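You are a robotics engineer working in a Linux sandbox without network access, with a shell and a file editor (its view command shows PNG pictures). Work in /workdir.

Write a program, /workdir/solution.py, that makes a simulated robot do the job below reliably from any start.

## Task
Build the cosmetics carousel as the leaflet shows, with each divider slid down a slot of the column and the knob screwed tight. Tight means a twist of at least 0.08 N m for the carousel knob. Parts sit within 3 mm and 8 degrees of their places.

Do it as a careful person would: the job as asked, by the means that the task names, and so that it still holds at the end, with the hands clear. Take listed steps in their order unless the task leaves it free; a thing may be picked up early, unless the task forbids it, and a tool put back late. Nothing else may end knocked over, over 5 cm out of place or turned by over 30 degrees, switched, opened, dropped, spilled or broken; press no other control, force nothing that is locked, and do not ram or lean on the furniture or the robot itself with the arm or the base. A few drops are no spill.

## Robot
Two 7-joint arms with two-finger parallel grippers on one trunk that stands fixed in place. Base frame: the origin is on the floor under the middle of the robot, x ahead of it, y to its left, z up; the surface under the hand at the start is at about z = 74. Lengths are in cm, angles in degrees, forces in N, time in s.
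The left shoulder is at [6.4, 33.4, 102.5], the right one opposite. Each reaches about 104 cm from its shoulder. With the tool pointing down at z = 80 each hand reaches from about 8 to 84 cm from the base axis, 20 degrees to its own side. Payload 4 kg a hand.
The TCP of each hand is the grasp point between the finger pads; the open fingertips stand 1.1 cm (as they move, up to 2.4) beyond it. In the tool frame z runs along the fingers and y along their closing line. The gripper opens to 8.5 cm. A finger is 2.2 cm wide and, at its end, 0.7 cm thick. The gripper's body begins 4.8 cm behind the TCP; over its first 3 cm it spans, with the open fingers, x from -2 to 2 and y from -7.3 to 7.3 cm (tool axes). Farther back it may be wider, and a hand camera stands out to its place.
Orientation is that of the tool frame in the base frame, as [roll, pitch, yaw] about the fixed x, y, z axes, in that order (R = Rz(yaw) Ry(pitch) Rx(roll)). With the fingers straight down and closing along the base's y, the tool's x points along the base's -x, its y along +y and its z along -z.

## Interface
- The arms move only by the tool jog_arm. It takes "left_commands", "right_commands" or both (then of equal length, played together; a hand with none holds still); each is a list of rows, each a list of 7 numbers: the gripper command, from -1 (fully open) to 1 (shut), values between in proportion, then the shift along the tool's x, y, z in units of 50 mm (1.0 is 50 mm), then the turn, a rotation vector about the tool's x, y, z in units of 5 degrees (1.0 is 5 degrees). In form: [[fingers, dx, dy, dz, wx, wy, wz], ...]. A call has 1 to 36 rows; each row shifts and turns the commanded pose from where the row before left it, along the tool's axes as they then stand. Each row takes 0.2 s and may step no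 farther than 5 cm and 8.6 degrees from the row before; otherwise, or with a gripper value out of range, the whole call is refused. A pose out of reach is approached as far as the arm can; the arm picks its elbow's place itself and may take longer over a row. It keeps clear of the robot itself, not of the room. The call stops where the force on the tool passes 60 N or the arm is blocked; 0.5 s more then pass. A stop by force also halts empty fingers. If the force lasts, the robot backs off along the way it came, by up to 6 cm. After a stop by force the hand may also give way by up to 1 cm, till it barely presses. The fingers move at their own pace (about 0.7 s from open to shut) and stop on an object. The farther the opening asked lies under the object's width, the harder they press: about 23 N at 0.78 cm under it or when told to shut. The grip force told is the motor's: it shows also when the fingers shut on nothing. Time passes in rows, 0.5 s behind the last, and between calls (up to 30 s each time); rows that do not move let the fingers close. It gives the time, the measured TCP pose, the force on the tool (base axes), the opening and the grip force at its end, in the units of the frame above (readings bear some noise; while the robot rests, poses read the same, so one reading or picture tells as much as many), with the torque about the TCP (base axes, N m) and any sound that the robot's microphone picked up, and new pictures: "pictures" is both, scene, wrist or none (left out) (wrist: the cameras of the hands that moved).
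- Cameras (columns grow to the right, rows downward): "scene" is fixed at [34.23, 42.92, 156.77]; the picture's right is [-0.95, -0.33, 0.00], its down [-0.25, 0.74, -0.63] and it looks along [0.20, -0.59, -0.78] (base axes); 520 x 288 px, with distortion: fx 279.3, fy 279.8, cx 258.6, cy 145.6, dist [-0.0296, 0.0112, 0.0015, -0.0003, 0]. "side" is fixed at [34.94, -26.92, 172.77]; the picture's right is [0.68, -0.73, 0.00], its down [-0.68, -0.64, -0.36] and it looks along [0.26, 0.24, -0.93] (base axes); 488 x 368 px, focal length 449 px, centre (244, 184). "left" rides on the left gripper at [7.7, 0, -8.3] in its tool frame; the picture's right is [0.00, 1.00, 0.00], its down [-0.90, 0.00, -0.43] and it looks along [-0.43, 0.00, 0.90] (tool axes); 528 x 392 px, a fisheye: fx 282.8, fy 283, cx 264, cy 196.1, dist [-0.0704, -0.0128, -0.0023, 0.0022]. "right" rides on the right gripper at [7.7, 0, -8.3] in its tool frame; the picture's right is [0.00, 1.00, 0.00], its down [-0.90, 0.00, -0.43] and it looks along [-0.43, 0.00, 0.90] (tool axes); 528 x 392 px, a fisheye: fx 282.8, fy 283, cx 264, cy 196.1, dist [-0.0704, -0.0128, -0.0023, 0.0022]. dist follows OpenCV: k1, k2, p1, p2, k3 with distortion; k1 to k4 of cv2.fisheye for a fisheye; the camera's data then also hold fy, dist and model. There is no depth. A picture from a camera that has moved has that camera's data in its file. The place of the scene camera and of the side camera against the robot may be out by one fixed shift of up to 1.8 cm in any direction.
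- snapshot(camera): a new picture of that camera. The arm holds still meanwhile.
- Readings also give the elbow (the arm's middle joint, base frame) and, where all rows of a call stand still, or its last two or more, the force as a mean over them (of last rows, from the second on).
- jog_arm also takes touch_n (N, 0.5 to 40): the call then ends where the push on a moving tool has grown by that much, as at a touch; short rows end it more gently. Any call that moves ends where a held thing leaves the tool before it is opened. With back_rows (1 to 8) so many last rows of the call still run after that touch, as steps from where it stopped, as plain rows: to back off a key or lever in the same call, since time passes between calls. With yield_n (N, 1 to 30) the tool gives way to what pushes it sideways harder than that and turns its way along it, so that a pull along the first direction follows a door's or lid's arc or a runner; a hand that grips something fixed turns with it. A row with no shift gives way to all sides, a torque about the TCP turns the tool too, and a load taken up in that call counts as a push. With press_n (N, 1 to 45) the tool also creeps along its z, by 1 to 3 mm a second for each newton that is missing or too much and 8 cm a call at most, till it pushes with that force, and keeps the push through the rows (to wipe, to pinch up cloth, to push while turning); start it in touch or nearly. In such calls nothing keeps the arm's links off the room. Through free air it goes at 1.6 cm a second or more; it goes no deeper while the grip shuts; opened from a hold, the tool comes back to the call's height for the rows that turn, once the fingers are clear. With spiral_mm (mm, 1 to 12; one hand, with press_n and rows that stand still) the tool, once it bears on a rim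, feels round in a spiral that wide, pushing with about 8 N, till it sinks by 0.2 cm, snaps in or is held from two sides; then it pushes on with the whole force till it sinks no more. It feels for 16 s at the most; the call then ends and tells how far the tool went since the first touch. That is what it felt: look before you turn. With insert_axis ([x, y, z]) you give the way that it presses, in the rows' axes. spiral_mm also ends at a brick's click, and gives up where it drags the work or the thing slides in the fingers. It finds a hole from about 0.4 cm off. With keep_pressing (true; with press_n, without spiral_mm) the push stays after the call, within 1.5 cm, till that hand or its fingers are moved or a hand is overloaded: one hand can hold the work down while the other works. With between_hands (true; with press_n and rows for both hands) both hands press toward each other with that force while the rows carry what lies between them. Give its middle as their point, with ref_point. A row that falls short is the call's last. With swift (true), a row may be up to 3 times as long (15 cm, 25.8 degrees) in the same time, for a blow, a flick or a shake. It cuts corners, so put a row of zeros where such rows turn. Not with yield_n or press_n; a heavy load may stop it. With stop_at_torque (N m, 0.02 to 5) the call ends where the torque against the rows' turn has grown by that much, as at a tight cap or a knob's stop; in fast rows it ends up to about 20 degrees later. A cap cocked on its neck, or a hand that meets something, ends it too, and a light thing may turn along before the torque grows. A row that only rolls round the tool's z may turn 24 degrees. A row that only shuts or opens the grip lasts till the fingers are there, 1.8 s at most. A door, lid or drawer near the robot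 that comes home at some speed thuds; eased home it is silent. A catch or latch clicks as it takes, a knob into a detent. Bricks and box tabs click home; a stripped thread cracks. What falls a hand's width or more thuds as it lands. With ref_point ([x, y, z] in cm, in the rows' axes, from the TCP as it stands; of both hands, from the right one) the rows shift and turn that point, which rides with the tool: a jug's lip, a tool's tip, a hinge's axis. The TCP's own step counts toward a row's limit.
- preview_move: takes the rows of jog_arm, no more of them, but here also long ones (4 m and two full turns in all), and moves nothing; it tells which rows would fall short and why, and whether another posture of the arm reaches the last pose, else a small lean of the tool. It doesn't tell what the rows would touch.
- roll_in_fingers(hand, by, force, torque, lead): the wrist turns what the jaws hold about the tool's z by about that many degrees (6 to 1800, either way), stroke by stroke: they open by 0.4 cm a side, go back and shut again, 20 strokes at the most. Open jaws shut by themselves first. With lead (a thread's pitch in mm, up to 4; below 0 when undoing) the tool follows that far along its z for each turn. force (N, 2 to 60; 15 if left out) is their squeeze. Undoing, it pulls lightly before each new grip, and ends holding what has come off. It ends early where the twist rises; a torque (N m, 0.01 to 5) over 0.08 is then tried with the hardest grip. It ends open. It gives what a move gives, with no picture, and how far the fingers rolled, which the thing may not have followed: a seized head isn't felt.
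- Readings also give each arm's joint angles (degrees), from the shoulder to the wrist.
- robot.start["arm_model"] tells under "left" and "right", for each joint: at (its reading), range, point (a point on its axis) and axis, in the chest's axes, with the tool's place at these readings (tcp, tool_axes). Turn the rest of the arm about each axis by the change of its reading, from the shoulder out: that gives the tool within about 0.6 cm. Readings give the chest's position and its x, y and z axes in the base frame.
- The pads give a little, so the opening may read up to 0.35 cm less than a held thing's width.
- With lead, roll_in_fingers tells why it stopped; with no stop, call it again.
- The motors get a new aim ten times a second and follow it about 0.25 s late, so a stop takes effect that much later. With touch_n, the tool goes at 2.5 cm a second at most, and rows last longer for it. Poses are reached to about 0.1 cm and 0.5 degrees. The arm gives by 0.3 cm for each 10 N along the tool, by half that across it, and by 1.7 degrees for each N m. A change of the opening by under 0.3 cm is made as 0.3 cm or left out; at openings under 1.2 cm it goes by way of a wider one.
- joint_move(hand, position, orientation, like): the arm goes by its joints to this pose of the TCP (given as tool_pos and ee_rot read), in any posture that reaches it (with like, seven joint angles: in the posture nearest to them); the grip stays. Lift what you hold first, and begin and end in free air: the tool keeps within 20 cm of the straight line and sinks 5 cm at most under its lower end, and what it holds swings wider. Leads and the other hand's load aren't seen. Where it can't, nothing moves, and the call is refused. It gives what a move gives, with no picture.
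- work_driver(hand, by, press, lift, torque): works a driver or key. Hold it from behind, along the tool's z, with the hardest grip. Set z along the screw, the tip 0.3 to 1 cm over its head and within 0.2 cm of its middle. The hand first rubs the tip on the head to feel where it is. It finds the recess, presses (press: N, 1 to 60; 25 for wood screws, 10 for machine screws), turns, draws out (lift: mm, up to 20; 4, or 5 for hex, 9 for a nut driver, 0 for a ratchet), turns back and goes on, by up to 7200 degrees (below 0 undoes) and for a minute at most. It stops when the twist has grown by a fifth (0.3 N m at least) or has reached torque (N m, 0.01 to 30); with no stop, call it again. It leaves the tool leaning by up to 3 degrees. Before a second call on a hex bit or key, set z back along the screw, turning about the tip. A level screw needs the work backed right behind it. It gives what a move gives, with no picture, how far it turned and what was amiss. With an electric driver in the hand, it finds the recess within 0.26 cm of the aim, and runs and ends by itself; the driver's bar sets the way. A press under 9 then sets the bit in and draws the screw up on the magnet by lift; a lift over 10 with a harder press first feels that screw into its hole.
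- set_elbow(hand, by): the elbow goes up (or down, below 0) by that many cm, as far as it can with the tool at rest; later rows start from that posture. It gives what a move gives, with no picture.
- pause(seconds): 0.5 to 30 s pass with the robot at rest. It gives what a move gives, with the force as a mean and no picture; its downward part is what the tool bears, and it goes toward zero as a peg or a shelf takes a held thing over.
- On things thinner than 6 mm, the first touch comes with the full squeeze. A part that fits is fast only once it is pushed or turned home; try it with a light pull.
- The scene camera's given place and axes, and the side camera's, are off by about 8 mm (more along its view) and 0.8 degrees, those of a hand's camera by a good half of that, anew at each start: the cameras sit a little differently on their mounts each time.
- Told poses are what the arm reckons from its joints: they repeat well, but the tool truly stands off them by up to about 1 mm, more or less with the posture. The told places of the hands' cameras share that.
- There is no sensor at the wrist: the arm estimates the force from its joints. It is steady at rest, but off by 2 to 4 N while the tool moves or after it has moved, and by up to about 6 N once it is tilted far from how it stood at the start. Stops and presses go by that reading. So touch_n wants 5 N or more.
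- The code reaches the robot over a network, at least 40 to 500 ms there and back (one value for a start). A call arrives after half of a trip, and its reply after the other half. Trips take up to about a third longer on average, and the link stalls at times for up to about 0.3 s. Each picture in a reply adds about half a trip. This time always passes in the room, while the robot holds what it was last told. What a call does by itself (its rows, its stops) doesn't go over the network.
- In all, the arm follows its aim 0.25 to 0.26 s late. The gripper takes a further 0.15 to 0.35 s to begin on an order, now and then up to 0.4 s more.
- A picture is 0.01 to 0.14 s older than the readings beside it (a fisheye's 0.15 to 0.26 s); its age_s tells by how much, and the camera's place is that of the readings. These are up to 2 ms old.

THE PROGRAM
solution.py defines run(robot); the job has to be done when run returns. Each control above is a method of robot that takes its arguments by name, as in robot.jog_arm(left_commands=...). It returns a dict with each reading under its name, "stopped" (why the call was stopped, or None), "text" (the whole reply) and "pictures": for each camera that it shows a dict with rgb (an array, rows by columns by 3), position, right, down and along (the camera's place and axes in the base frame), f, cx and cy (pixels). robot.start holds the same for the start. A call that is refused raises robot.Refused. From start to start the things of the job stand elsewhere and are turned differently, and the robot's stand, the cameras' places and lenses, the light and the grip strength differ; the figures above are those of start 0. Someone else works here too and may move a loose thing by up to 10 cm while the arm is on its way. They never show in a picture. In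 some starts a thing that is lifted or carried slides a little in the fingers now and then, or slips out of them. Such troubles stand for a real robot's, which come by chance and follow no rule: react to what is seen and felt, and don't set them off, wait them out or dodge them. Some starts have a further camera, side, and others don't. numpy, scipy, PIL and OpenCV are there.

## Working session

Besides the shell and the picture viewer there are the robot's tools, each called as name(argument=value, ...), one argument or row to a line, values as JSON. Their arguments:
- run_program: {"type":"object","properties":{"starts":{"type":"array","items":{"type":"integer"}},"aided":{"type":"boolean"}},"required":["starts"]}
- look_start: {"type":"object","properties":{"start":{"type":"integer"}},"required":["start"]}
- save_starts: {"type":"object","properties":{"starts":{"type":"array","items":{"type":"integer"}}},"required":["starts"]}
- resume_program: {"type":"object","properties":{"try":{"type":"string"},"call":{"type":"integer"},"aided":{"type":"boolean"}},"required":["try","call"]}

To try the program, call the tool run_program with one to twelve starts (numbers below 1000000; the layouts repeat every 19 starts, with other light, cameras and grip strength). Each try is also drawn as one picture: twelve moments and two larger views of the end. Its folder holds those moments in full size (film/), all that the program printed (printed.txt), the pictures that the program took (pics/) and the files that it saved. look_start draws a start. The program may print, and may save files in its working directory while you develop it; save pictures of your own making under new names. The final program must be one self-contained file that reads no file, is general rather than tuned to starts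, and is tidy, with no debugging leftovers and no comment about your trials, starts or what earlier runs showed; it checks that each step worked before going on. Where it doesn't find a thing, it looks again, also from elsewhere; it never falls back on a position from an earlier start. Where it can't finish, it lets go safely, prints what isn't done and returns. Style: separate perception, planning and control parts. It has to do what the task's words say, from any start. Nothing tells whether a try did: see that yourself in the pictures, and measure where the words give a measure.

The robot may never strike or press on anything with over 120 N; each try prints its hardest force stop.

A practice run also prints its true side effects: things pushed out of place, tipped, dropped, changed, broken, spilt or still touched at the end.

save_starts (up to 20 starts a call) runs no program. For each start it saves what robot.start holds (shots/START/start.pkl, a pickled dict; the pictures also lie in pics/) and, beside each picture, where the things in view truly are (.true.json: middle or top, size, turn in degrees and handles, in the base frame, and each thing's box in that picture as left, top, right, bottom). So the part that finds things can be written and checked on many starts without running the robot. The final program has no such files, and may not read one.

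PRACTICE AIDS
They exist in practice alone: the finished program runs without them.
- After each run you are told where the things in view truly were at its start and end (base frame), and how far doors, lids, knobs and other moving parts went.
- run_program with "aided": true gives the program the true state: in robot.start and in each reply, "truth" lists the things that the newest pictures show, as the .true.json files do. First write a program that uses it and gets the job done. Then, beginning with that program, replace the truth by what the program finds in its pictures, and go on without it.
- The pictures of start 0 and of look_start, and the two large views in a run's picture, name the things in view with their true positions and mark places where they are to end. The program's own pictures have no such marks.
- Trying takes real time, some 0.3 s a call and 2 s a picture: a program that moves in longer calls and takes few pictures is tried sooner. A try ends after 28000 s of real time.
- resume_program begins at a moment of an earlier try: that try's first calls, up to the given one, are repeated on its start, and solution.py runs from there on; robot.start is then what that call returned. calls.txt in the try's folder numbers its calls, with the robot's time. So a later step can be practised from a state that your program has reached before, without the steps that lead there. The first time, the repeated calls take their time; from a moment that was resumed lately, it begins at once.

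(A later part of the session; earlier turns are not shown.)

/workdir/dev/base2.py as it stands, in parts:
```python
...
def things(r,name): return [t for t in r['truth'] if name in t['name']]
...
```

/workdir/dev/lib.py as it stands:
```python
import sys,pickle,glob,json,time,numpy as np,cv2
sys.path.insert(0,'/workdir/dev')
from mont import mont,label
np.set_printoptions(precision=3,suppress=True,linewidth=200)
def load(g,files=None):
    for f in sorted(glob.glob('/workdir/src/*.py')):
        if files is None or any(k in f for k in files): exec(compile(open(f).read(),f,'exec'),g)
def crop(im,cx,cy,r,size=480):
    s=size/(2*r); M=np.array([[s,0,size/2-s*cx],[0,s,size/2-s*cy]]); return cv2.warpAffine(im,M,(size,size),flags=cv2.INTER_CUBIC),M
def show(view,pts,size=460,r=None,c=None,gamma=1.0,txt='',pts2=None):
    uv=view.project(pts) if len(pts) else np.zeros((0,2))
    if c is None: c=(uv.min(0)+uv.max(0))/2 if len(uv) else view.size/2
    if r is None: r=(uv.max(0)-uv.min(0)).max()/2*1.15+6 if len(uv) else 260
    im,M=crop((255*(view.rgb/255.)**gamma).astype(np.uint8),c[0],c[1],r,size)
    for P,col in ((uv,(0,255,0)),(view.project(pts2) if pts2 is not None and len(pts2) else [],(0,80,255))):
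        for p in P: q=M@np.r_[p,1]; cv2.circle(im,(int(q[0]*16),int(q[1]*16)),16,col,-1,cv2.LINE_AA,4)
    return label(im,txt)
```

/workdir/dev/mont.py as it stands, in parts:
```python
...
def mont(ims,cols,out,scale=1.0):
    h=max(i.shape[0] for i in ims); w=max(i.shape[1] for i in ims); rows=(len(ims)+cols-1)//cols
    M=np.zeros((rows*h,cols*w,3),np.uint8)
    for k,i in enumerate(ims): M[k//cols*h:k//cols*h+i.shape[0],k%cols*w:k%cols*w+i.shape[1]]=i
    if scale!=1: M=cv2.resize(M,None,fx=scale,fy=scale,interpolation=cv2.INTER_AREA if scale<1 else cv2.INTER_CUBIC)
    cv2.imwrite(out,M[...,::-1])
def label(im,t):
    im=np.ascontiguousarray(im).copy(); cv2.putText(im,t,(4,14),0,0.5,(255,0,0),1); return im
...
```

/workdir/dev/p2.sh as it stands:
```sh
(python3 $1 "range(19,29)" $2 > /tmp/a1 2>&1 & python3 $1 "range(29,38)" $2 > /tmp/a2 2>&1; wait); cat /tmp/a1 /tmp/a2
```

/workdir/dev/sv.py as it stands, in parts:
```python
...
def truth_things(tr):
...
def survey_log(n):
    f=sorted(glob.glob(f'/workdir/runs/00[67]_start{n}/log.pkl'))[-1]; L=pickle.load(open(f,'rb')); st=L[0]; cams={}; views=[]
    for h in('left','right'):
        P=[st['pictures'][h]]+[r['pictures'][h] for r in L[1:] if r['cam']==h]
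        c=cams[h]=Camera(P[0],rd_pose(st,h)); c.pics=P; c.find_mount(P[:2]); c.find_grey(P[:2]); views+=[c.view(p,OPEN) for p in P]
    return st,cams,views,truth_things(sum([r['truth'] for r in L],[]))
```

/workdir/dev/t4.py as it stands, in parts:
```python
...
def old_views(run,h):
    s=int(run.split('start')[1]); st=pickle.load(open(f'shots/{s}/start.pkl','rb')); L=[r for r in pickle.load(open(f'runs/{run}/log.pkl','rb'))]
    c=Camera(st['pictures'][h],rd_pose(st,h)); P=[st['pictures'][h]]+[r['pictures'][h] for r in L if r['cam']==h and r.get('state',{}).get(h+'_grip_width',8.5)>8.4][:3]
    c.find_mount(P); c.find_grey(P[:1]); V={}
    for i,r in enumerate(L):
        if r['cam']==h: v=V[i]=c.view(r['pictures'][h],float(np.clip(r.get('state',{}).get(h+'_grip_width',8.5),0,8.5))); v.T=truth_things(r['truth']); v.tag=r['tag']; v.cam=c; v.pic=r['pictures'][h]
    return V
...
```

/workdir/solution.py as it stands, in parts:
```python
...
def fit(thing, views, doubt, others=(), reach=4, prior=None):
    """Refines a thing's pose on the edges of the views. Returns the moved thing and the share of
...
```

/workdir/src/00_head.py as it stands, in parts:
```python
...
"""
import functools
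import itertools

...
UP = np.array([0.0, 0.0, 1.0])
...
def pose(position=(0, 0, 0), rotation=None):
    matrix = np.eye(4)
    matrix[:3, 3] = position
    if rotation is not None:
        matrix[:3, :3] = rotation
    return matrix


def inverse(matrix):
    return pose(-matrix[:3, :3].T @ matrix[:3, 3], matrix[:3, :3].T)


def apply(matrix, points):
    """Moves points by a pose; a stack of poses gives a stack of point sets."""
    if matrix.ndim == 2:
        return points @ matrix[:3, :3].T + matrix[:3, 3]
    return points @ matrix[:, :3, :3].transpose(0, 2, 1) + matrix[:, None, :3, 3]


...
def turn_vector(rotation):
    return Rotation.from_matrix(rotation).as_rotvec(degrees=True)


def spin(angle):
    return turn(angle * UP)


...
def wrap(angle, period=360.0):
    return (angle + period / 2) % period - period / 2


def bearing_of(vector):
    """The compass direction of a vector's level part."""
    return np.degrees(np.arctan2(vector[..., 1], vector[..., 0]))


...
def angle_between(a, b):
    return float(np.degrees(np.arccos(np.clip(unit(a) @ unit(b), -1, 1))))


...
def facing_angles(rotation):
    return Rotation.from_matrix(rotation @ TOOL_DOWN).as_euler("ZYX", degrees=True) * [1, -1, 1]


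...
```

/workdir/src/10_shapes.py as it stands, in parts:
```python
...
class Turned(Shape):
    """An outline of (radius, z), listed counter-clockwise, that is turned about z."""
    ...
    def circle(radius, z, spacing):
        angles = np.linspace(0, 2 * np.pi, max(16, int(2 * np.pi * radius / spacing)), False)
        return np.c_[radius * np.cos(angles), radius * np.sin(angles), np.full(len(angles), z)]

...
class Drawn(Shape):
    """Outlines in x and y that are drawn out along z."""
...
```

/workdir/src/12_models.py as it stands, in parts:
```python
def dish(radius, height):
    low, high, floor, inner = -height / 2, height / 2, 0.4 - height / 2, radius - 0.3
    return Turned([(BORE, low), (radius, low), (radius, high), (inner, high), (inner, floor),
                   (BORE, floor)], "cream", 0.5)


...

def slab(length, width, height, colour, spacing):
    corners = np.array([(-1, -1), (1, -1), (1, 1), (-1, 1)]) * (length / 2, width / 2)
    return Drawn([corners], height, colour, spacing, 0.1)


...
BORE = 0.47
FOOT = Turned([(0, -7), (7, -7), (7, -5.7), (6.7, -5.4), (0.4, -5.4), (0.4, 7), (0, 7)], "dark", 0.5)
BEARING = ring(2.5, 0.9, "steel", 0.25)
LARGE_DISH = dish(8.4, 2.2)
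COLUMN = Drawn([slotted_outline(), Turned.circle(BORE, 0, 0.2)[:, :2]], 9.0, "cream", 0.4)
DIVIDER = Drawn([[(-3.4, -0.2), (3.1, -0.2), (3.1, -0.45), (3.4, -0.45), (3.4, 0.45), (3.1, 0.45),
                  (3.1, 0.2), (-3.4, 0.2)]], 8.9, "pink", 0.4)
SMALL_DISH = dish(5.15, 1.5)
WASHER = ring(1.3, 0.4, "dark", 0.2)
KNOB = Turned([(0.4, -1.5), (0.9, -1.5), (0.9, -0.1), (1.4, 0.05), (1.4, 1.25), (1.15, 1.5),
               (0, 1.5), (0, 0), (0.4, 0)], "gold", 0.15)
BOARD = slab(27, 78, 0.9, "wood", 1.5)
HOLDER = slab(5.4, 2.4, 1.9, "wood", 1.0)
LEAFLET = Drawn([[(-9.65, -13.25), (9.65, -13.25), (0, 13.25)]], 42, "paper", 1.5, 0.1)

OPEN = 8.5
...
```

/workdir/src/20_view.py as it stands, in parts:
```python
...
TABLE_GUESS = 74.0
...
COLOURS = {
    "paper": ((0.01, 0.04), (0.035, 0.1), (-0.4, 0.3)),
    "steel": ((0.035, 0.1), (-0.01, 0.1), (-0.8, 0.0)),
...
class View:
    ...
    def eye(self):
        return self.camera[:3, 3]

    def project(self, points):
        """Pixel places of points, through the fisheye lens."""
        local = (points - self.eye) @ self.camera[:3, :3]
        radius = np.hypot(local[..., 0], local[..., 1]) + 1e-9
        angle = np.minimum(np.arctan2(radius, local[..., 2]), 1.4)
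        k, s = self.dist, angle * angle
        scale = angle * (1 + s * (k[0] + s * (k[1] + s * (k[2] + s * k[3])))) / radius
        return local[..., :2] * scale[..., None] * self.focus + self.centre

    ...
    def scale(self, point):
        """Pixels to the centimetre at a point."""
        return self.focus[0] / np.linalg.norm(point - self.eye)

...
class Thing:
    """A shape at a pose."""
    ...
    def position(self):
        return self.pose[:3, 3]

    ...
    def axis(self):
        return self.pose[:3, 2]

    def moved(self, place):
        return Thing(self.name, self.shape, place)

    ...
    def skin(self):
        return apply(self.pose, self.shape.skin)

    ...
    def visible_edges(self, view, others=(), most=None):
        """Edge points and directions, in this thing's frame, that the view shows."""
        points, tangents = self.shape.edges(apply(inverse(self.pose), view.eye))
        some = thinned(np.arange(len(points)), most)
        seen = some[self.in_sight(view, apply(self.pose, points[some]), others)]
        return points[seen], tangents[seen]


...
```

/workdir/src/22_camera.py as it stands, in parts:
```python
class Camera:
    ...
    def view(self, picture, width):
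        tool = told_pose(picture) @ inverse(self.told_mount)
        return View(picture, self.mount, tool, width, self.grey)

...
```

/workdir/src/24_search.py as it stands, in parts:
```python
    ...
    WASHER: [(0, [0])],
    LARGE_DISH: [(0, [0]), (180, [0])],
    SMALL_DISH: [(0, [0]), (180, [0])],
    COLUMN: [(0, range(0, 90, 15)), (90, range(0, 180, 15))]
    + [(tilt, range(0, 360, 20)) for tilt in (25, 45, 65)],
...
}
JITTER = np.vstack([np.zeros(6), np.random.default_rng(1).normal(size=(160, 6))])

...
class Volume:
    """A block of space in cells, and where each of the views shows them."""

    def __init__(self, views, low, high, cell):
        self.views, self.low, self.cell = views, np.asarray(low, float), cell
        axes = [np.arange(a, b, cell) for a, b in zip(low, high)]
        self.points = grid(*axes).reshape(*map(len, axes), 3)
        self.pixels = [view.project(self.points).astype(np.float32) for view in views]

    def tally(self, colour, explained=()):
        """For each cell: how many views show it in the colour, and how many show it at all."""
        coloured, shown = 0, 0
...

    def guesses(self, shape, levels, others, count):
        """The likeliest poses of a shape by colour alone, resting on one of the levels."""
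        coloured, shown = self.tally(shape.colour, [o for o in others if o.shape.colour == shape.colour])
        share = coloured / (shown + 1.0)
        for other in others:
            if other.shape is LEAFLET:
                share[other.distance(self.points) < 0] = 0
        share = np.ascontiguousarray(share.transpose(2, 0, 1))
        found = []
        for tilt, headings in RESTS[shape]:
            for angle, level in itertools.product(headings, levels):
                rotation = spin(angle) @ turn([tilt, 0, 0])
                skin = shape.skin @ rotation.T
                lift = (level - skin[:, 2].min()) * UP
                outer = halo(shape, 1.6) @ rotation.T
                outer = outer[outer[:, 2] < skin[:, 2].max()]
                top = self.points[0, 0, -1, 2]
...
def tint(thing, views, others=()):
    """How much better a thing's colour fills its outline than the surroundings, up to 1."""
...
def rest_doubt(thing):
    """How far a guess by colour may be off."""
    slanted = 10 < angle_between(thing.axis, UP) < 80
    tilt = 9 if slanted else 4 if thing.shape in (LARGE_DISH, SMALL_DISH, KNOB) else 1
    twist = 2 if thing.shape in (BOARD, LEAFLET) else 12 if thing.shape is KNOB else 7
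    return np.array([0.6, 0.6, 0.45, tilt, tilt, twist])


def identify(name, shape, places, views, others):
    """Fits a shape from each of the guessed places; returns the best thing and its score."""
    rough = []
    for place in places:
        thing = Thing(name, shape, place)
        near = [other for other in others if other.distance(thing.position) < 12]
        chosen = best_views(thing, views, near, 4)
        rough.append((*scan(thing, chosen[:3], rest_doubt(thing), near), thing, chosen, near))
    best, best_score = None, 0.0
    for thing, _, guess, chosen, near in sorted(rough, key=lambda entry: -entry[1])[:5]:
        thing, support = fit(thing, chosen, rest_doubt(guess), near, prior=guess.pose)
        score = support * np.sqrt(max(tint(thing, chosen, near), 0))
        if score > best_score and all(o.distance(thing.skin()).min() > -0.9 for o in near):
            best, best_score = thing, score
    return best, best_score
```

View /workdir/v/a.png

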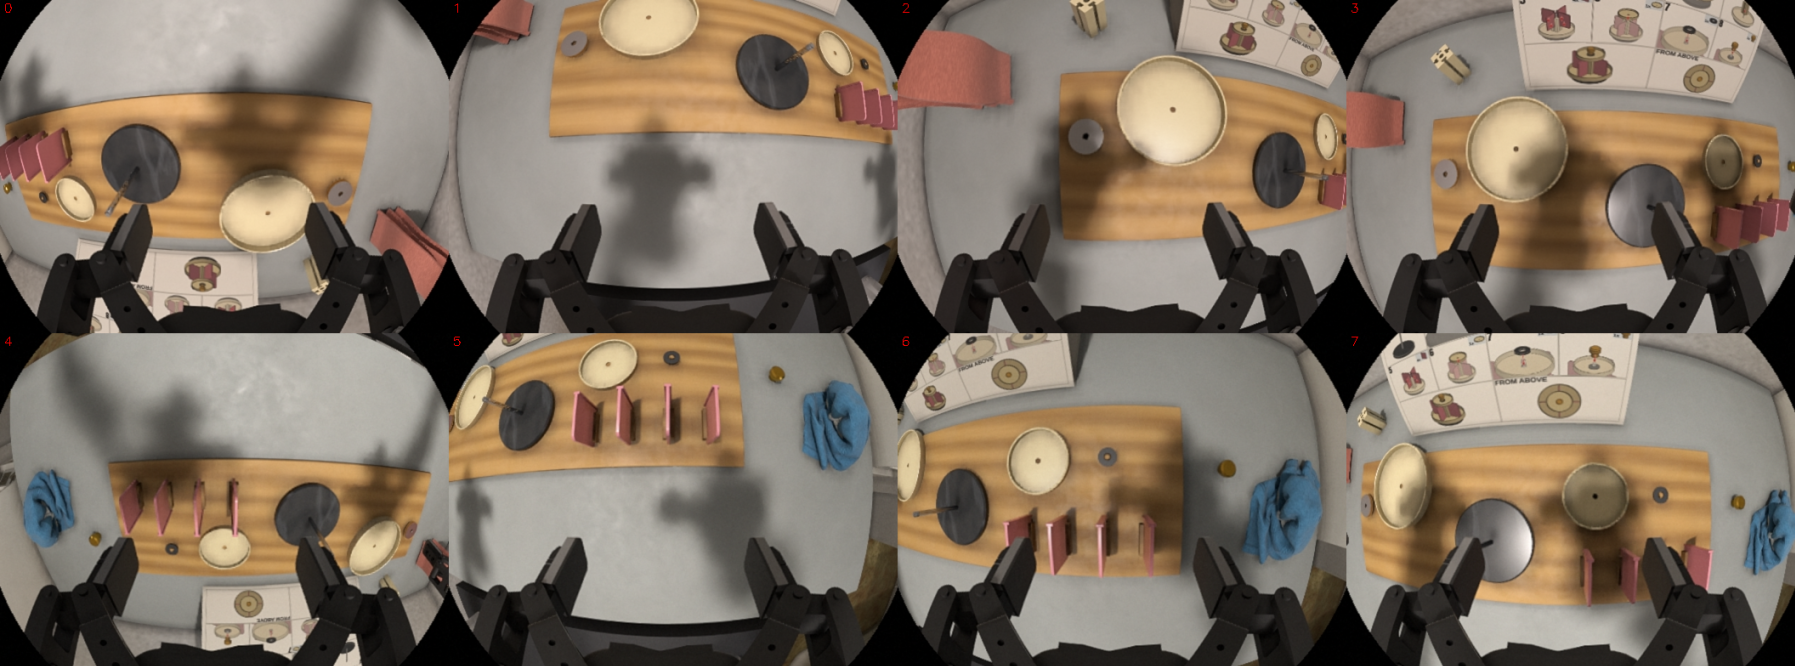

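```bash
cd /workdir && python3 - <<'E'
import re
p='src/12_models.py'; s=open(p).read()
s=s.replace('''KNOB = Turned([(0.4, -1.5), (0.9, -1.5), (0.9, -0.1), (1.4, 0.05), (1.4, 1.25), (1.15, 1.5),
               (0, 1.5), (0, 0), (0.4, 0)], "gold", 0.15)
BOARD = slab(27, 78, 0.9, "wood", 1.5)
HOLDER = slab(5.4, 2.4, 1.9, "wood", 1.0)
LEAFLET = Drawn([[(-9.65, -13.25), (9.65, -13.25), (0, 13.25)]], 42, "paper", 1.5, 0.1)
''','''KNOB = Turned([(BORE, -1.5), (0.9, -1.5), (0.9, -0.1), (1.4, 0.22), (1.4, 1.2), (1.1, 1.5),
               (0, 1.5), (0, 0), (BORE, 0)], "gold", 0.15)
ROD_TIP = Turned([(0, -1.5), (0.4, -1.5), (0.4, 1.5), (0, 1.5)], "steel", 0.12, rings=[(0.4, 1.5)])
BOARD = Drawn([rectangle(27, 78)], 0.9, "wood", 1.5, 0.1)
HOLDER = Drawn([rectangle(5.4, 2.4), rectangle(5.2, 0.6)], 1.9, "wood", 1.0)
LEAFLET = Drawn([[(-9.65, -13.25), (9.65, -13.25), (0, 13.25)]], 41.5, "paper", 1.5, 0.1)
DIVIDERS = [f"divider {number}" for number in (1, 2, 3, 4)]
# The parts in the leaflet's order, each with the height of its middle over the table once it is built in.
PARTS = {"foot": (FOOT, 7.0), "bearing": (BEARING, 2.05), "large dish": (LARGE_DISH, 3.6),
         "column": (COLUMN, 7.4), **dict.fromkeys(DIVIDERS, (DIVIDER, 7.35)),
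         "small dish": (SMALL_DISH, 12.65), "washer": (WASHER, 12.5), "knob": (KNOB, 14.2)}
''')
s=s.replace('''def slab(length, width, height, colour, spacing):
    corners = np.array([(-1, -1), (1, -1), (1, 1), (-1, 1)]) * (length / 2, width / 2)
    return Drawn([corners], height, colour, spacing, 0.1)
''','''def rectangle(length, width):
    return np.array([(-1, -1), (1, -1), (1, 1), (-1, 1)]) * (length / 2, width / 2)
''')
open(p,'w').write(s)
E
cat > dev/t6.py <<'E'
from t4 import *
ims=[]
for run,h,idx in(('003_start13','right',(3,4,5)),('003_start14','right',(3,4,5)),('005_start7','right',(0,1))):
    V=old_views(run,h); k=[x for v in V.values() for x in v.T if x.name=='knob'][0]; vs=[V[i] for i in idx]
    Vol=Volume(vs,k.position-[4,4,1],k.position+[4,4,3],.4); G=Vol.guesses(KNOB,[74],[],3)
    for g in G:
        t,sc=identify('k',KNOB,[g],vs,[]); print(run,round(angle_between(g[:3,2],UP)),round(sc,2),t and (round(angle_between(t.axis,UP)),t.position-k.position))
    t,sc=identify('k',KNOB,G,vs,[])
    for v in vs: ims.append(show(v,apply(t.pose,t.visible_edges(v)[0]),420,r=2.3*v.scale(t.position),gamma=.7))
mont(ims,4,'v/a.png',1)
E
python3 dev/t6.py
```

```text
003_start13 180 0.05 (176, array([ 0.151, -0.528, -0.561]))
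003_start13 0 0.09 (3, array([-0.564, -0.965,  0.343]))
003_start13 73 0.07 (79, array([-0.199, -0.413, -0.124]))
003_start13 73 0.26 (75, array([-0.265, -0.132, -0.278]))
003_start13 90 0.07 (91, array([-0.439, -1.214,  0.052]))
003_start13 90 0.08 (91, array([-0.422,  0.59 , -0.315]))
003_start13 73 0.07 (44, array([ 1.262, -0.332, -0.955]))
003_start13 90 0.24 (86, array([-0.39 , -0.162, -0.341]))
003_start14 180 0.55 (179, array([-0.059,  0.094, -0.18 ]))
003_start14 73 0.15 (57, array([ 0.735,  0.166, -0.943]))
003_start14 0 0.31 (8, array([-0.087,  0.203, -1.346]))
003_start14 73 0.16 (39, array([ 0.378, -0.05 , -0.502]))
003_start14 73 0.15 (56, array([ 0.716,  0.18 , -0.922]))
003_start14 90 0.09 (83, array([ 0.625,  0.038, -0.609]))
003_start14 90 0.03 (82, array([-0.206, -0.498,  0.426]))
003_start14 90 0.0 (99, array([ 0.58 ,  0.139, -0.01 ]))
005_start7 73 0.18 (52, array([-0.484,  0.082,  0.247]))
005_start7 73 0.22 (49, array([-0.478, -0.136,  0.223]))
005_start7 180 0.06 (168, array([-0.015, -0.053,  0.419]))
005_start7 90 0.01 (84, array([-1.17 ,  0.287,  0.045]))
005_start7 90 0.05 (82, array([-1.039, -0.216,  0.204]))
005_start7 73 0.18 (46, array([-0.464, -0.129,  0.193]))
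005_start7 0 0.38 (1, array([ 0.044, -0.069,  0.055]))
005_start7 90 0.14 (94, array([ 0.247, -0.103,  0.268]))
```

View /workdir/v/a.png

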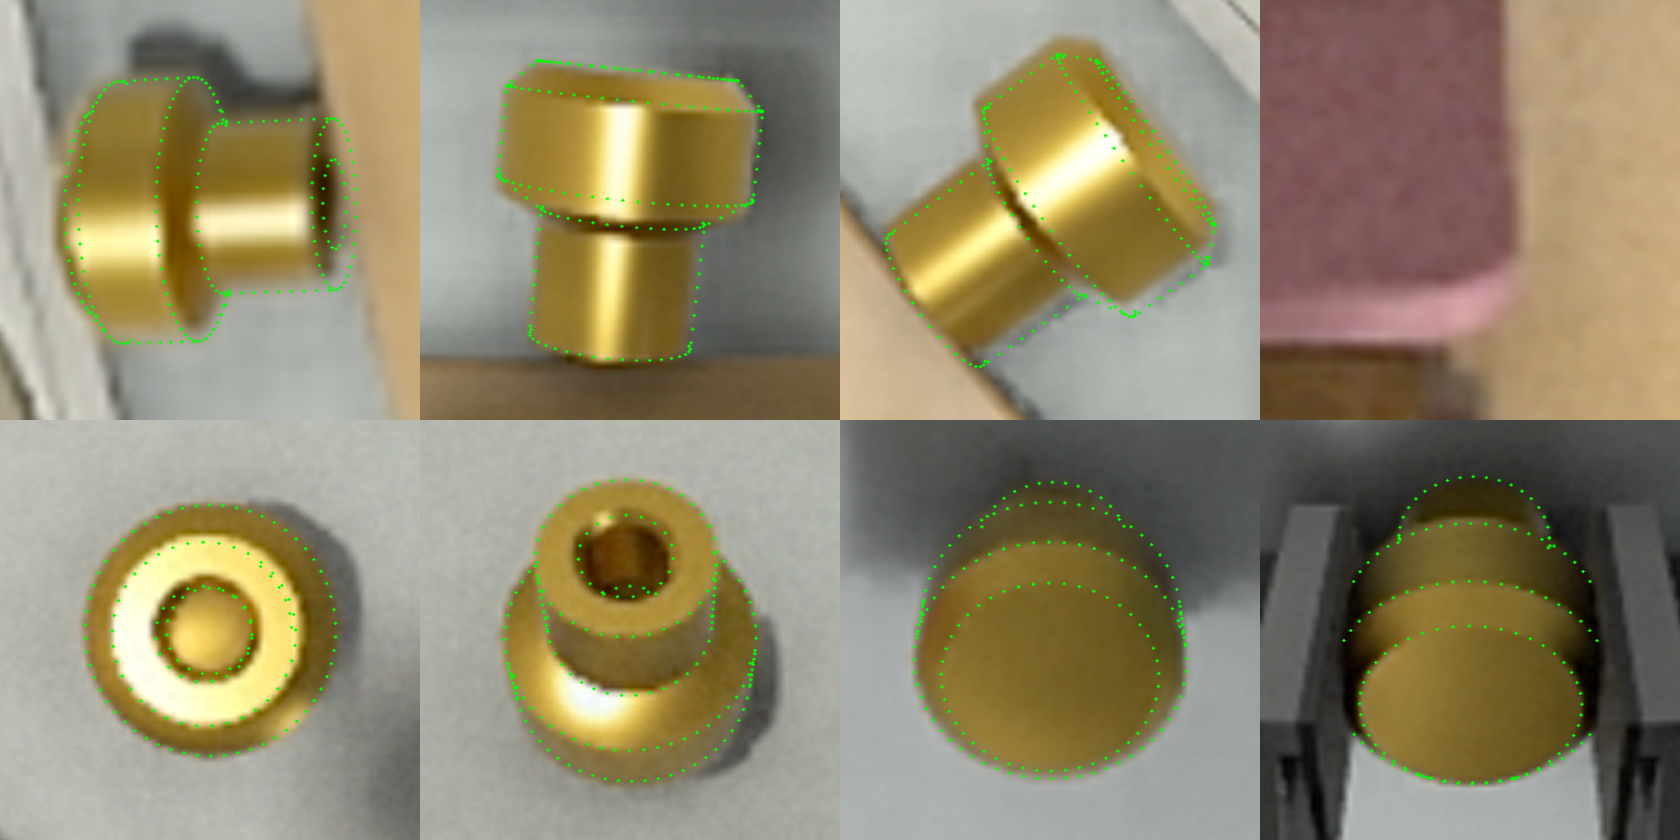

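```bash
cd /workdir && cat > dev/t6.py <<'E'
from t4 import *
ims=[]
V=old_views('003_start13','right'); vs=[V[i] for i in (3,4,5)]
for i,v in V.items(): print(i,v.tag,v.tool[:3,3],facing_angles(v.tool[:3,:3]).round(),[(x.position,x.tilt) for x in v.T if x.name=='knob'])
c=vs[0].cam; d=inverse(c.told_mount)@c.mount; print(d[:3,3],turn_vector(d[:3,:3]))
k=[x for v in V.values() for x in v.T if x.name=='knob'][0]
Vol=Volume(vs,k.position-[4,4,1],k.position+[4,4,3],.4); G=Vol.guesses(KNOB,[74],[],3); t,sc=identify('k',KNOB,G,vs,[])
for v in vs:
    u=t
    for _ in range(3): u,s=fit(u,[v],[.3,.3,.3,8,8,8],reach=5)
    print(u.position,u.axis,angle_between(u.axis,UP),s)
    ims.append(show(v,apply(u.pose,u.visible_edges(v)[0]),500,r=2.3*v.scale(t.position),gamma=.7))
mont(ims,3,'v/a.png',1)
E
python3 dev/t6.py
```

```text
0 roll0 [ 56.999 -14.14   92.069] [-180.    0.    0.] [(array([ 76.7, -11.2,  75.3]), 73)]
1 roll1 [ 57.001 -14.045  91.958] [90.  0.  0.] [(array([ 76.7, -11.2,  75.3]), 73)]
2 roll2 [ 57.012 -13.961  92.007] [-0. -0.  0.] [(array([ 76.7, -11.2,  75.3]), 73)]
3 roll3 [ 57.012 -14.089  91.991] [-90.   0.  -0.] [(array([ 76.7, -11.2,  75.3]), 73)]
4 knob a [ 72.822 -11.268  77.822] [-0. 35. -0.] [(array([ 76.7, -11.2,  75.3]), 73)]
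5 knob b [ 74.24  -14.151  77.947] [50. 35. -0.] [(array([ 76.7, -11.2,  75.3]), 73)]
6 sd [ 53.828 -42.879  84.809] [-0. 20.  0.] [(array([ 76.7, -11.2,  75.3]), 73)]
[-0.478 -0.043  0.166] [ 0.321 -0.258 -0.143]
[ 76.979 -11.163  74.384] [ 0.947 -0.113  0.3  ] 72.55668425695129 0.769664405030874
[ 76.416 -11.321  74.928] [ 0.962 -0.079  0.261] 74.86577151381019 0.5507409068774739
[ 76.434 -11.242  75.351] [ 0.972 -0.067  0.224] 77.0691036927038 0.4557074624951144
```

View /workdir/v/a.png

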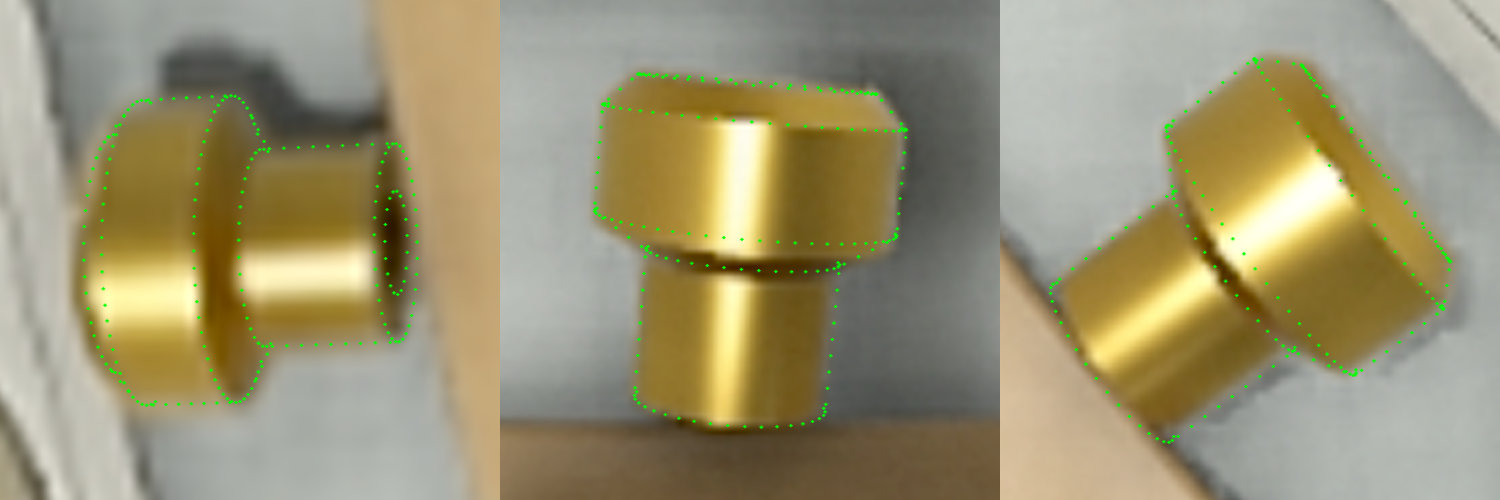

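```bash
cd /workdir && python3 - <<'E'
p='src/20_view.py'; s=open(p).read()
s=s.replace('''    "paper": (''','''    "table": ((-0.03, 0.03), (-0.06, 0.06), (-0.9, 0.4)),
    "paper": (''')
s=s.replace('''    def project(self, points):
        """Pixel places''','''    def placed(self, tool):
        """This view with the tool at another pose: at the origin, it shows the tool's frame."""
        other = copy.copy(self)
        other.camera, other.tool = tool @ inverse(self.tool) @ self.camera, tool
        return other

    def project(self, points):
        """Pixel places''')
open(p,'w').write(s)
p='src/00_head.py'; s=open(p).read()
s=s.replace('import functools\n','import collections\nimport copy\nimport functools\n')
open(p,'w').write(s)
p='src/24_search.py'; s=open(p).read()
s=s.replace('''    def guesses(self, shape, levels, others, count):
        """The likeliest poses of a shape by colour alone, resting on one of the levels."""
        coloured, shown = self.tally(shape.colour, [o for o in others if o.shape.colour == shape.colour])
        share = coloured / (shown + 1.0)
        for other in others:
            if other.shape is LEAFLET:
                share[other.distance(self.points) < 0] = 0
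        share = np.ascontiguousarray(share.transpose(2, 0, 1))
''','''    def guesses(self, shape, levels, others, count):
        """The likeliest poses of a shape by colour alone, resting on one of the levels."""
        coloured, shown = self.tally(shape.colour, [o for o in others if o.shape.colour == shape.colour])
        share = np.ascontiguousarray((self.free * coloured / (shown + 1.0)).transpose(2, 0, 1))
''')
s=s.replace('''    """A block of space in cells, and where each of the views shows them."""

    def __init__(self, views, low, high, cell):''','''    """A block of space in cells, less what the scenery takes, and where each view shows them."""

    def __init__(self, views, low, high, cell, scenery=()):''')
s=s.replace('''        self.pixels = [view.project(self.points).astype(np.float32) for view in views]
''','''        self.pixels = [view.project(self.points).astype(np.float32) for view in views]
        self.free = np.all([thing.distance(self.points) > 0 for thing in scenery], axis=0)
''')
s=s.replace('''    LARGE_DISH: [(0, [0]), (180, [0])],
    SMALL_DISH: [(0, [0]), (180, [0])],
''','''    LARGE_DISH: [(0, [0])],
    SMALL_DISH: [(0, [0])],
''')
s=s.replace('''    best, best_score = None, 0.0
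    for thing, _, guess, chosen, near in sorted(rough, key=lambda entry: -entry[1])[:5]:
        thing, support = fit(thing, chosen, rest_doubt(guess), near, prior=guess.pose)
        score = support * np.sqrt(max(tint(thing, chosen, near), 0))
        if score > best_score and all(o.distance(thing.skin()).min() > -0.9 for o in near):
            best, best_score = thing, score
    return best, best_score
''','''    best, best_score = None, 0.0
    for thing, _, guess, chosen, near in sorted(rough, key=lambda entry: -entry[1])[:5]:
        for twin in TWINS.get(shape, [np.eye(4)]):
            start = thing.moved(thing.pose @ twin)
            found, support = fit(start, chosen, rest_doubt(guess), near, prior=guess.pose @ twin)
            score = support * np.sqrt(max(tint(found, chosen, near), 0))
            if score > best_score and all(o.distance(found.skin()).min() > -0.9 for o in near):
                best, best_score = found, score
    return best, best_score
''')
s=s.replace('''JITTER =''','''# Turns after which a shape looks nearly the same.
TWINS = {DIVIDER: [np.eye(4), pose(rotation=spin(180))]}
JITTER =''')
open(p,'w').write(s)
E
cat > src/26_scene.py <<'E'
class Cloth:
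    """The room that cloth takes beside the board: what all views show in a cloth's colour."""

    def __init__(self, views, board):
        self.low, self.cell = np.array([20.0, -90.0, board.position[2] + 1.5]), 2.0
        volume = Volume(views, self.low, self.low + (94, 180, 46), self.cell)
        tallies = [volume.tally(colour) for colour in ("blue", "pink")]
        taken = np.any([(shown > 1.5) & (coloured > 0.6 * shown) for coloured, shown in tallies], axis=0)
        taken &= np.abs(apply(inverse(board.pose), volume.points.reshape(-1, 3))[:, 1]).reshape(taken.shape) > 41
        taken[:, :, 6:] = np.logical_or.accumulate(taken[:, :, 6:], axis=2)
        self.field = (ndimage.distance_transform_edt(~taken) - 0.6) * self.cell if taken.any() else 99.0 + taken

    def distance(self, points):
        cells = np.moveaxis((points - self.low) / self.cell, -1, 0)
        return ndimage.map_coordinates(self.field, cells, order=1, mode="nearest")


class Scene:
    """What is known of the things on the table. A part that is held or lost isn't among them."""

    SURE = 0.28

    def __init__(self):
        self.things, self.scenery, self.built = {}, [], []
        self.table, self.survey_views = TABLE_GUESS, []

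    def others(self, *names):
        return [thing for thing in self.things.values() if thing.name not in names]

    def distance(self, points, ignore=(), most=4.0):
        """How far points are from the nearest surface, up to a limit."""
        gaps = np.minimum(points[:, 2] - self.table, most)
        for cloth in self.scenery[1:]:
            gaps = np.minimum(gaps, cloth.distance(points))
        low, high = points.min(0) - most, points.max(0) + most
        for thing in self.others(*ignore):
            if np.linalg.norm(thing.position - np.clip(thing.position, low, high)) < thing.shape.radius:
                local = (points - thing.position) @ thing.pose[:3, :3]
                near = np.flatnonzero(np.all(np.abs(local) < thing.shape.half + most, axis=1))
                gaps[near] = np.minimum(gaps[near], thing.shape.distance(local[near]))
        return gaps

    def floor(self, point, ignore=()):
        """The height of the first surface under a point."""
        heights = np.arange(max(point[2], self.table), self.table - 0.1, -0.05)
        solid = self.distance(point * [1, 1, 0] + heights[:, None] * UP, ignore) <= 0
        return float(heights[solid.argmax()])

    def find_setting(self, views):
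        """Finds the board, the leaflet and the cloth. Returns whether the board was seen."""
        volume = Volume(views, (28, -66, self.table + 0.4), (112, 66, self.table + 2), 0.75)
        for name, shape in (("board", BOARD), ("leaflet", LEAFLET)):
            others = self.others(name)
            thing, _ = identify(name, shape, volume.guesses(shape, [self.table], others, 6), views, others)
            if thing:
                self.things[name] = thing
        if "board" not in self.things:
            return False
        board = self.things["board"]
        board.pose = pose([*board.position[:2], self.table + BOARD.half[2]], spin(bearing_of(board.pose[:3, 0])))
        self.scenery = [self.things.get("leaflet", board), Cloth(views, board)]
        self.survey_views = views
        return True

    def find_parts(self, names, views):
        """Searches all round the board for parts, the large ones first."""
        volume = self.volume(views, self.things["board"].position - (3, 0, 0), (36, 56), 0.75)
        for name in sorted(names, key=lambda name: -PARTS[name][0].radius + 9 * (name == "column")):
            thing = self.search(name, volume)
            if thing and thing.shape is DIVIDER and not self.built and abs(thing.axis[2]) > 0.98:
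                foot = pose(thing.position - (DIVIDER.half[2] - 0.9) * UP, spin(bearing_of(thing.pose[:3, 0])))
                self.things[f"holder of {name}"] = Thing(f"holder of {name}", HOLDER, foot)

    def volume(self, views, middle, half, cell):
        low, high = middle[:2] - half, middle[:2] + half
        top = self.table + 10 + 7 * (len(self.levels(middle, max(half))) > 1)
        return Volume(views, (*low, self.table + 0.3), (*high, top), cell, self.scenery)

    def levels(self, middle, reach):
        """The heights at which a loose part may rest near a point: the table or board, or a dish."""
        dishes = [self.things[name] for name in ("large dish", "small dish") if name in self.built]
        return [self.table + 0.6] + [dish.position[2] - dish.shape.half[2] + 0.4 for dish in dishes
                                     if np.linalg.norm((dish.position - middle)[:2]) < reach + 8]

    def search(self, name, volume, hints=()):
        """Looks for a part in a volume and notes it if it is there."""
        shape, others = PARTS[name][0], self.others(name)
        middle = volume.points.mean((0, 1, 2))
        levels = self.levels(middle, middle[1] - volume.low[1])
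        guesses = volume.guesses(shape, levels, others, 6)
        return self.note(*identify(name, shape, [*hints, *guesses], volume.views, others))

    def note(self, thing, score):
        if score > self.SURE:
            self.things[thing.name] = thing
            return thing
        return None

    def refind(self, name, views):
        """Finds a part anew in close views, where it was or near by. It is forgotten if it's gone."""
        old = self.things.pop(name)
        thing, score = identify(name, old.shape, [old.pose], views, self.others())
        if score > 1.4 * self.SURE and old.shape is not KNOB:
            return self.note(thing, score)
        return self.search(name, self.volume(views, old.position, (15, 15), 0.5), [old.pose])
E
cat > dev/t3.py <<'E'
from sv import *
def err(t,T):
    c=[x for x in T if x.shape is t.shape]
    if not c: return '?'
    x=min(c,key=lambda x:np.linalg.norm(x.position-t.position)); d=t.position-x.position
    tl=angle_between(t.axis,UP); tl=min(tl,180-tl) if t.shape is COLUMN else tl
    y=0 if t.shape.round or x.tilt else wrap(bearing_of(t.pose[:3,0])-bearing_of(x.pose[:3,0]),90 if t.shape is COLUMN else 360)
    if t.shape is LEAFLET: tl-=90
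    bad=np.linalg.norm(d)>(1.5 if t.shape is LEAFLET else .6) or abs(tl-x.tilt)>6 or abs(y)>6
    return ('!!' if bad else '')+f'{np.linalg.norm(d):.2f}'+(f' t{tl:.0f}/{x.tilt} y{y:.0f}' if bad or x.tilt else '')
SC={}; _id=identify
def identify(name,*a): r=_id(name,*a); SC[name]=r; return r
import sv; sv.identify=identify
if __name__=='__main__':
  os.makedirs('cache',exist_ok=True)
  for n in eval(sys.argv[1]):
    st,cams,views,T=survey_log(n); t0=time.time(); out=[]
    S=Scene(); S.find_setting(views); S.find_parts(PARTS,views)
    for name,(t,sc) in SC.items():
        if not t or '!!' in err(t,T) or (sc<.34 and name!='leaflet'): out.append(f"{name[:3]} {sc:.2f} {err(t,T) if t else '!!none'}")
    print(n,round(time.time()-t0),'footz %.2f'%(S.things['foot'].position[2]-81.9),' | '.join(out),flush=True)
    pickle.dump(({k:t.pose for k,t in S.things.items()},S.scenery[1].__dict__),open(f'cache/{n}.pkl','wb'))
E
sh dev/p2.sh dev/t3.py
```

```text
19 7 footz -0.09 col 0.33 0.17 t90/90 y0
20 7 footz -0.04 
21 7 footz -0.07 
22 8 footz 0.03 boa 0.32 0.24 | lea 0.17 !!1.79 t1/0 y1
23 7 footz -0.13 
24 7 footz -0.12 kno 0.27 !!0.91 t177/90 y0
25 7 footz -0.07 
26 7 footz -0.12 
27 7 footz 0.10 col 0.34 0.26
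28 7 footz 0.08 boa 0.33 0.08
29 7 footz -0.25 lea 0.14 !!2.91 t1/0 y0 | div 0.32 0.46
30 7 footz -0.07 
31 7 footz 0.07 lea 0.11 !!4.18 t1/0 y-2
32 7 footz -0.05 kno 0.23 !!0.54 t177/73 y0
33 7 footz -0.01 
34 7 footz -0.07 kno 0.34 !!0.08 t8/0 y0
35 7 footz -0.10 
36 7 footz -0.13 
37 7 footz 0.03 kno 0.24 !!1.37 t34/0 y0
```

```bash
cd /workdir && cat > dev/t7.py <<'E'
from sv import *
ims=[]
for n in range(19,38):
    f=sorted(glob.glob(f'/workdir/runs/00[67]_start{n}/log.pkl'))[-1]; L=pickle.load(open(f,'rb')); T=truth_things(sum([r['truth'] for r in L],[]))
    P,C=pickle.load(open(f'cache/{n}.pkl','rb')); x=[t for t in T if t.name=='leaflet'][0]; b=[t for t in T if t.name=='board'][0]
    print(n,(P['leaflet'][:3,3]-x.position).round(1),turn_vector(P['leaflet'][:3,:3]@x.pose[:3,:3].T).round(1),(P['board'][:3,3]-b.position).round(2),turn_vector(P['board'][:3,:3]@b.pose[:3,:3].T).round(1)[2])
    t=C['field']<0; h=(t*np.arange(1,t.shape[2]+1)).max(2)
    im=cv2.applyColorMap((h*11).astype(np.uint8),cv2.COLORMAP_JET)[::-1,::-1,::-1].copy(); im[h[::-1,::-1]==0]=255; im=cv2.resize(im,None,fx=4,fy=4,interpolation=0)
    for k,p in P.items(): cv2.circle(im,(int((89-p[1,3])*2),int((113-p[0,3])*2)),3,(0,0,0),-1)
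    ims.append(label(im,str(n)))
mont(ims,4,'v/a.png')
E
python3 dev/t7.py
```

```text
19 [ 0.7  0.1 -1.1] [-2.3  1.2 -0.9] [-0.14 -0.03  0.  ] 0.1
20 [ 0.4 -0.4 -0.6] [ 1.4 -0.1  0.6] [ 0.02 -0.04  0.  ] -0.0
21 [ 0.3  1.1 -0.2] [-2.3 -0.1 -1.2] [-0.1   0.04  0.  ] 0.0
22 [ 1.4 -0.  -1.2] [1.3 2.  0.5] [ 0.24 -0.01  0.  ] 0.2
23 [ 0.7  0.1 -0.8] [1.9 0.9 0.8] [-0.09  0.09  0.  ] 0.0
24 [ 0.7 -0.  -0.6] [-1.5  1.3 -0.7] [0.05 0.14 0.  ] 0.0
25 [ 0.6  0.1 -0.3] [-0.6  0.7 -0.3] [ 0.02 -0.03  0.  ] 0.0
26 [ 0.5  0.1 -0.3] [-0.2  1.2  0.4] [0.01 0.02 0.  ] 0.1
27 [ 0.4 -0.2 -0.4] [0.8 0.4 1. ] [0.02 0.01 0.  ] -0.1
28 [ 0.7  0.3 -0.3] [-1.9  1.3 -1.2] [0.08 0.   0.  ] -0.1
29 [ 0.1 -2.9  0.5] [1.2 0.2 0.5] [ 0.1  -0.27  0.  ] -0.0
30 [ 0.6  0.3 -0.7] [1.9 0.3 1.4] [-0.01  0.03  0.  ] 0.2
31 [-4.  -1.   0.3] [ 1.1 -0.  -1.5] [-0.1   0.11  0.  ] 0.1
32 [ 0.7  0.2 -0.5] [-1.3  1.8 -0.8] [-0.09  0.08  0.  ] 0.0
33 [ 0.6  0.1 -0.5] [-1.8  0.6 -0.3] [-0.  0.  0.] 0.1
34 [ 0.6  0.4 -0.5] [-2.   1.1 -1.2] [-0.03  0.03  0.  ] 0.1
35 [ 0.6 -0.1 -0.7] [1.1 0.1 0.8] [ 0.04 -0.04  0.  ] -0.0
36 [ 0.8  0.1 -0.5] [-1.3  1.7 -0.9] [-0.01 -0.07  0.  ] 0.1
37 [ 0.8 -0.  -0.8] [-1.4  0.9 -0.1] [0.04 0.02 0.  ] -0.0
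```

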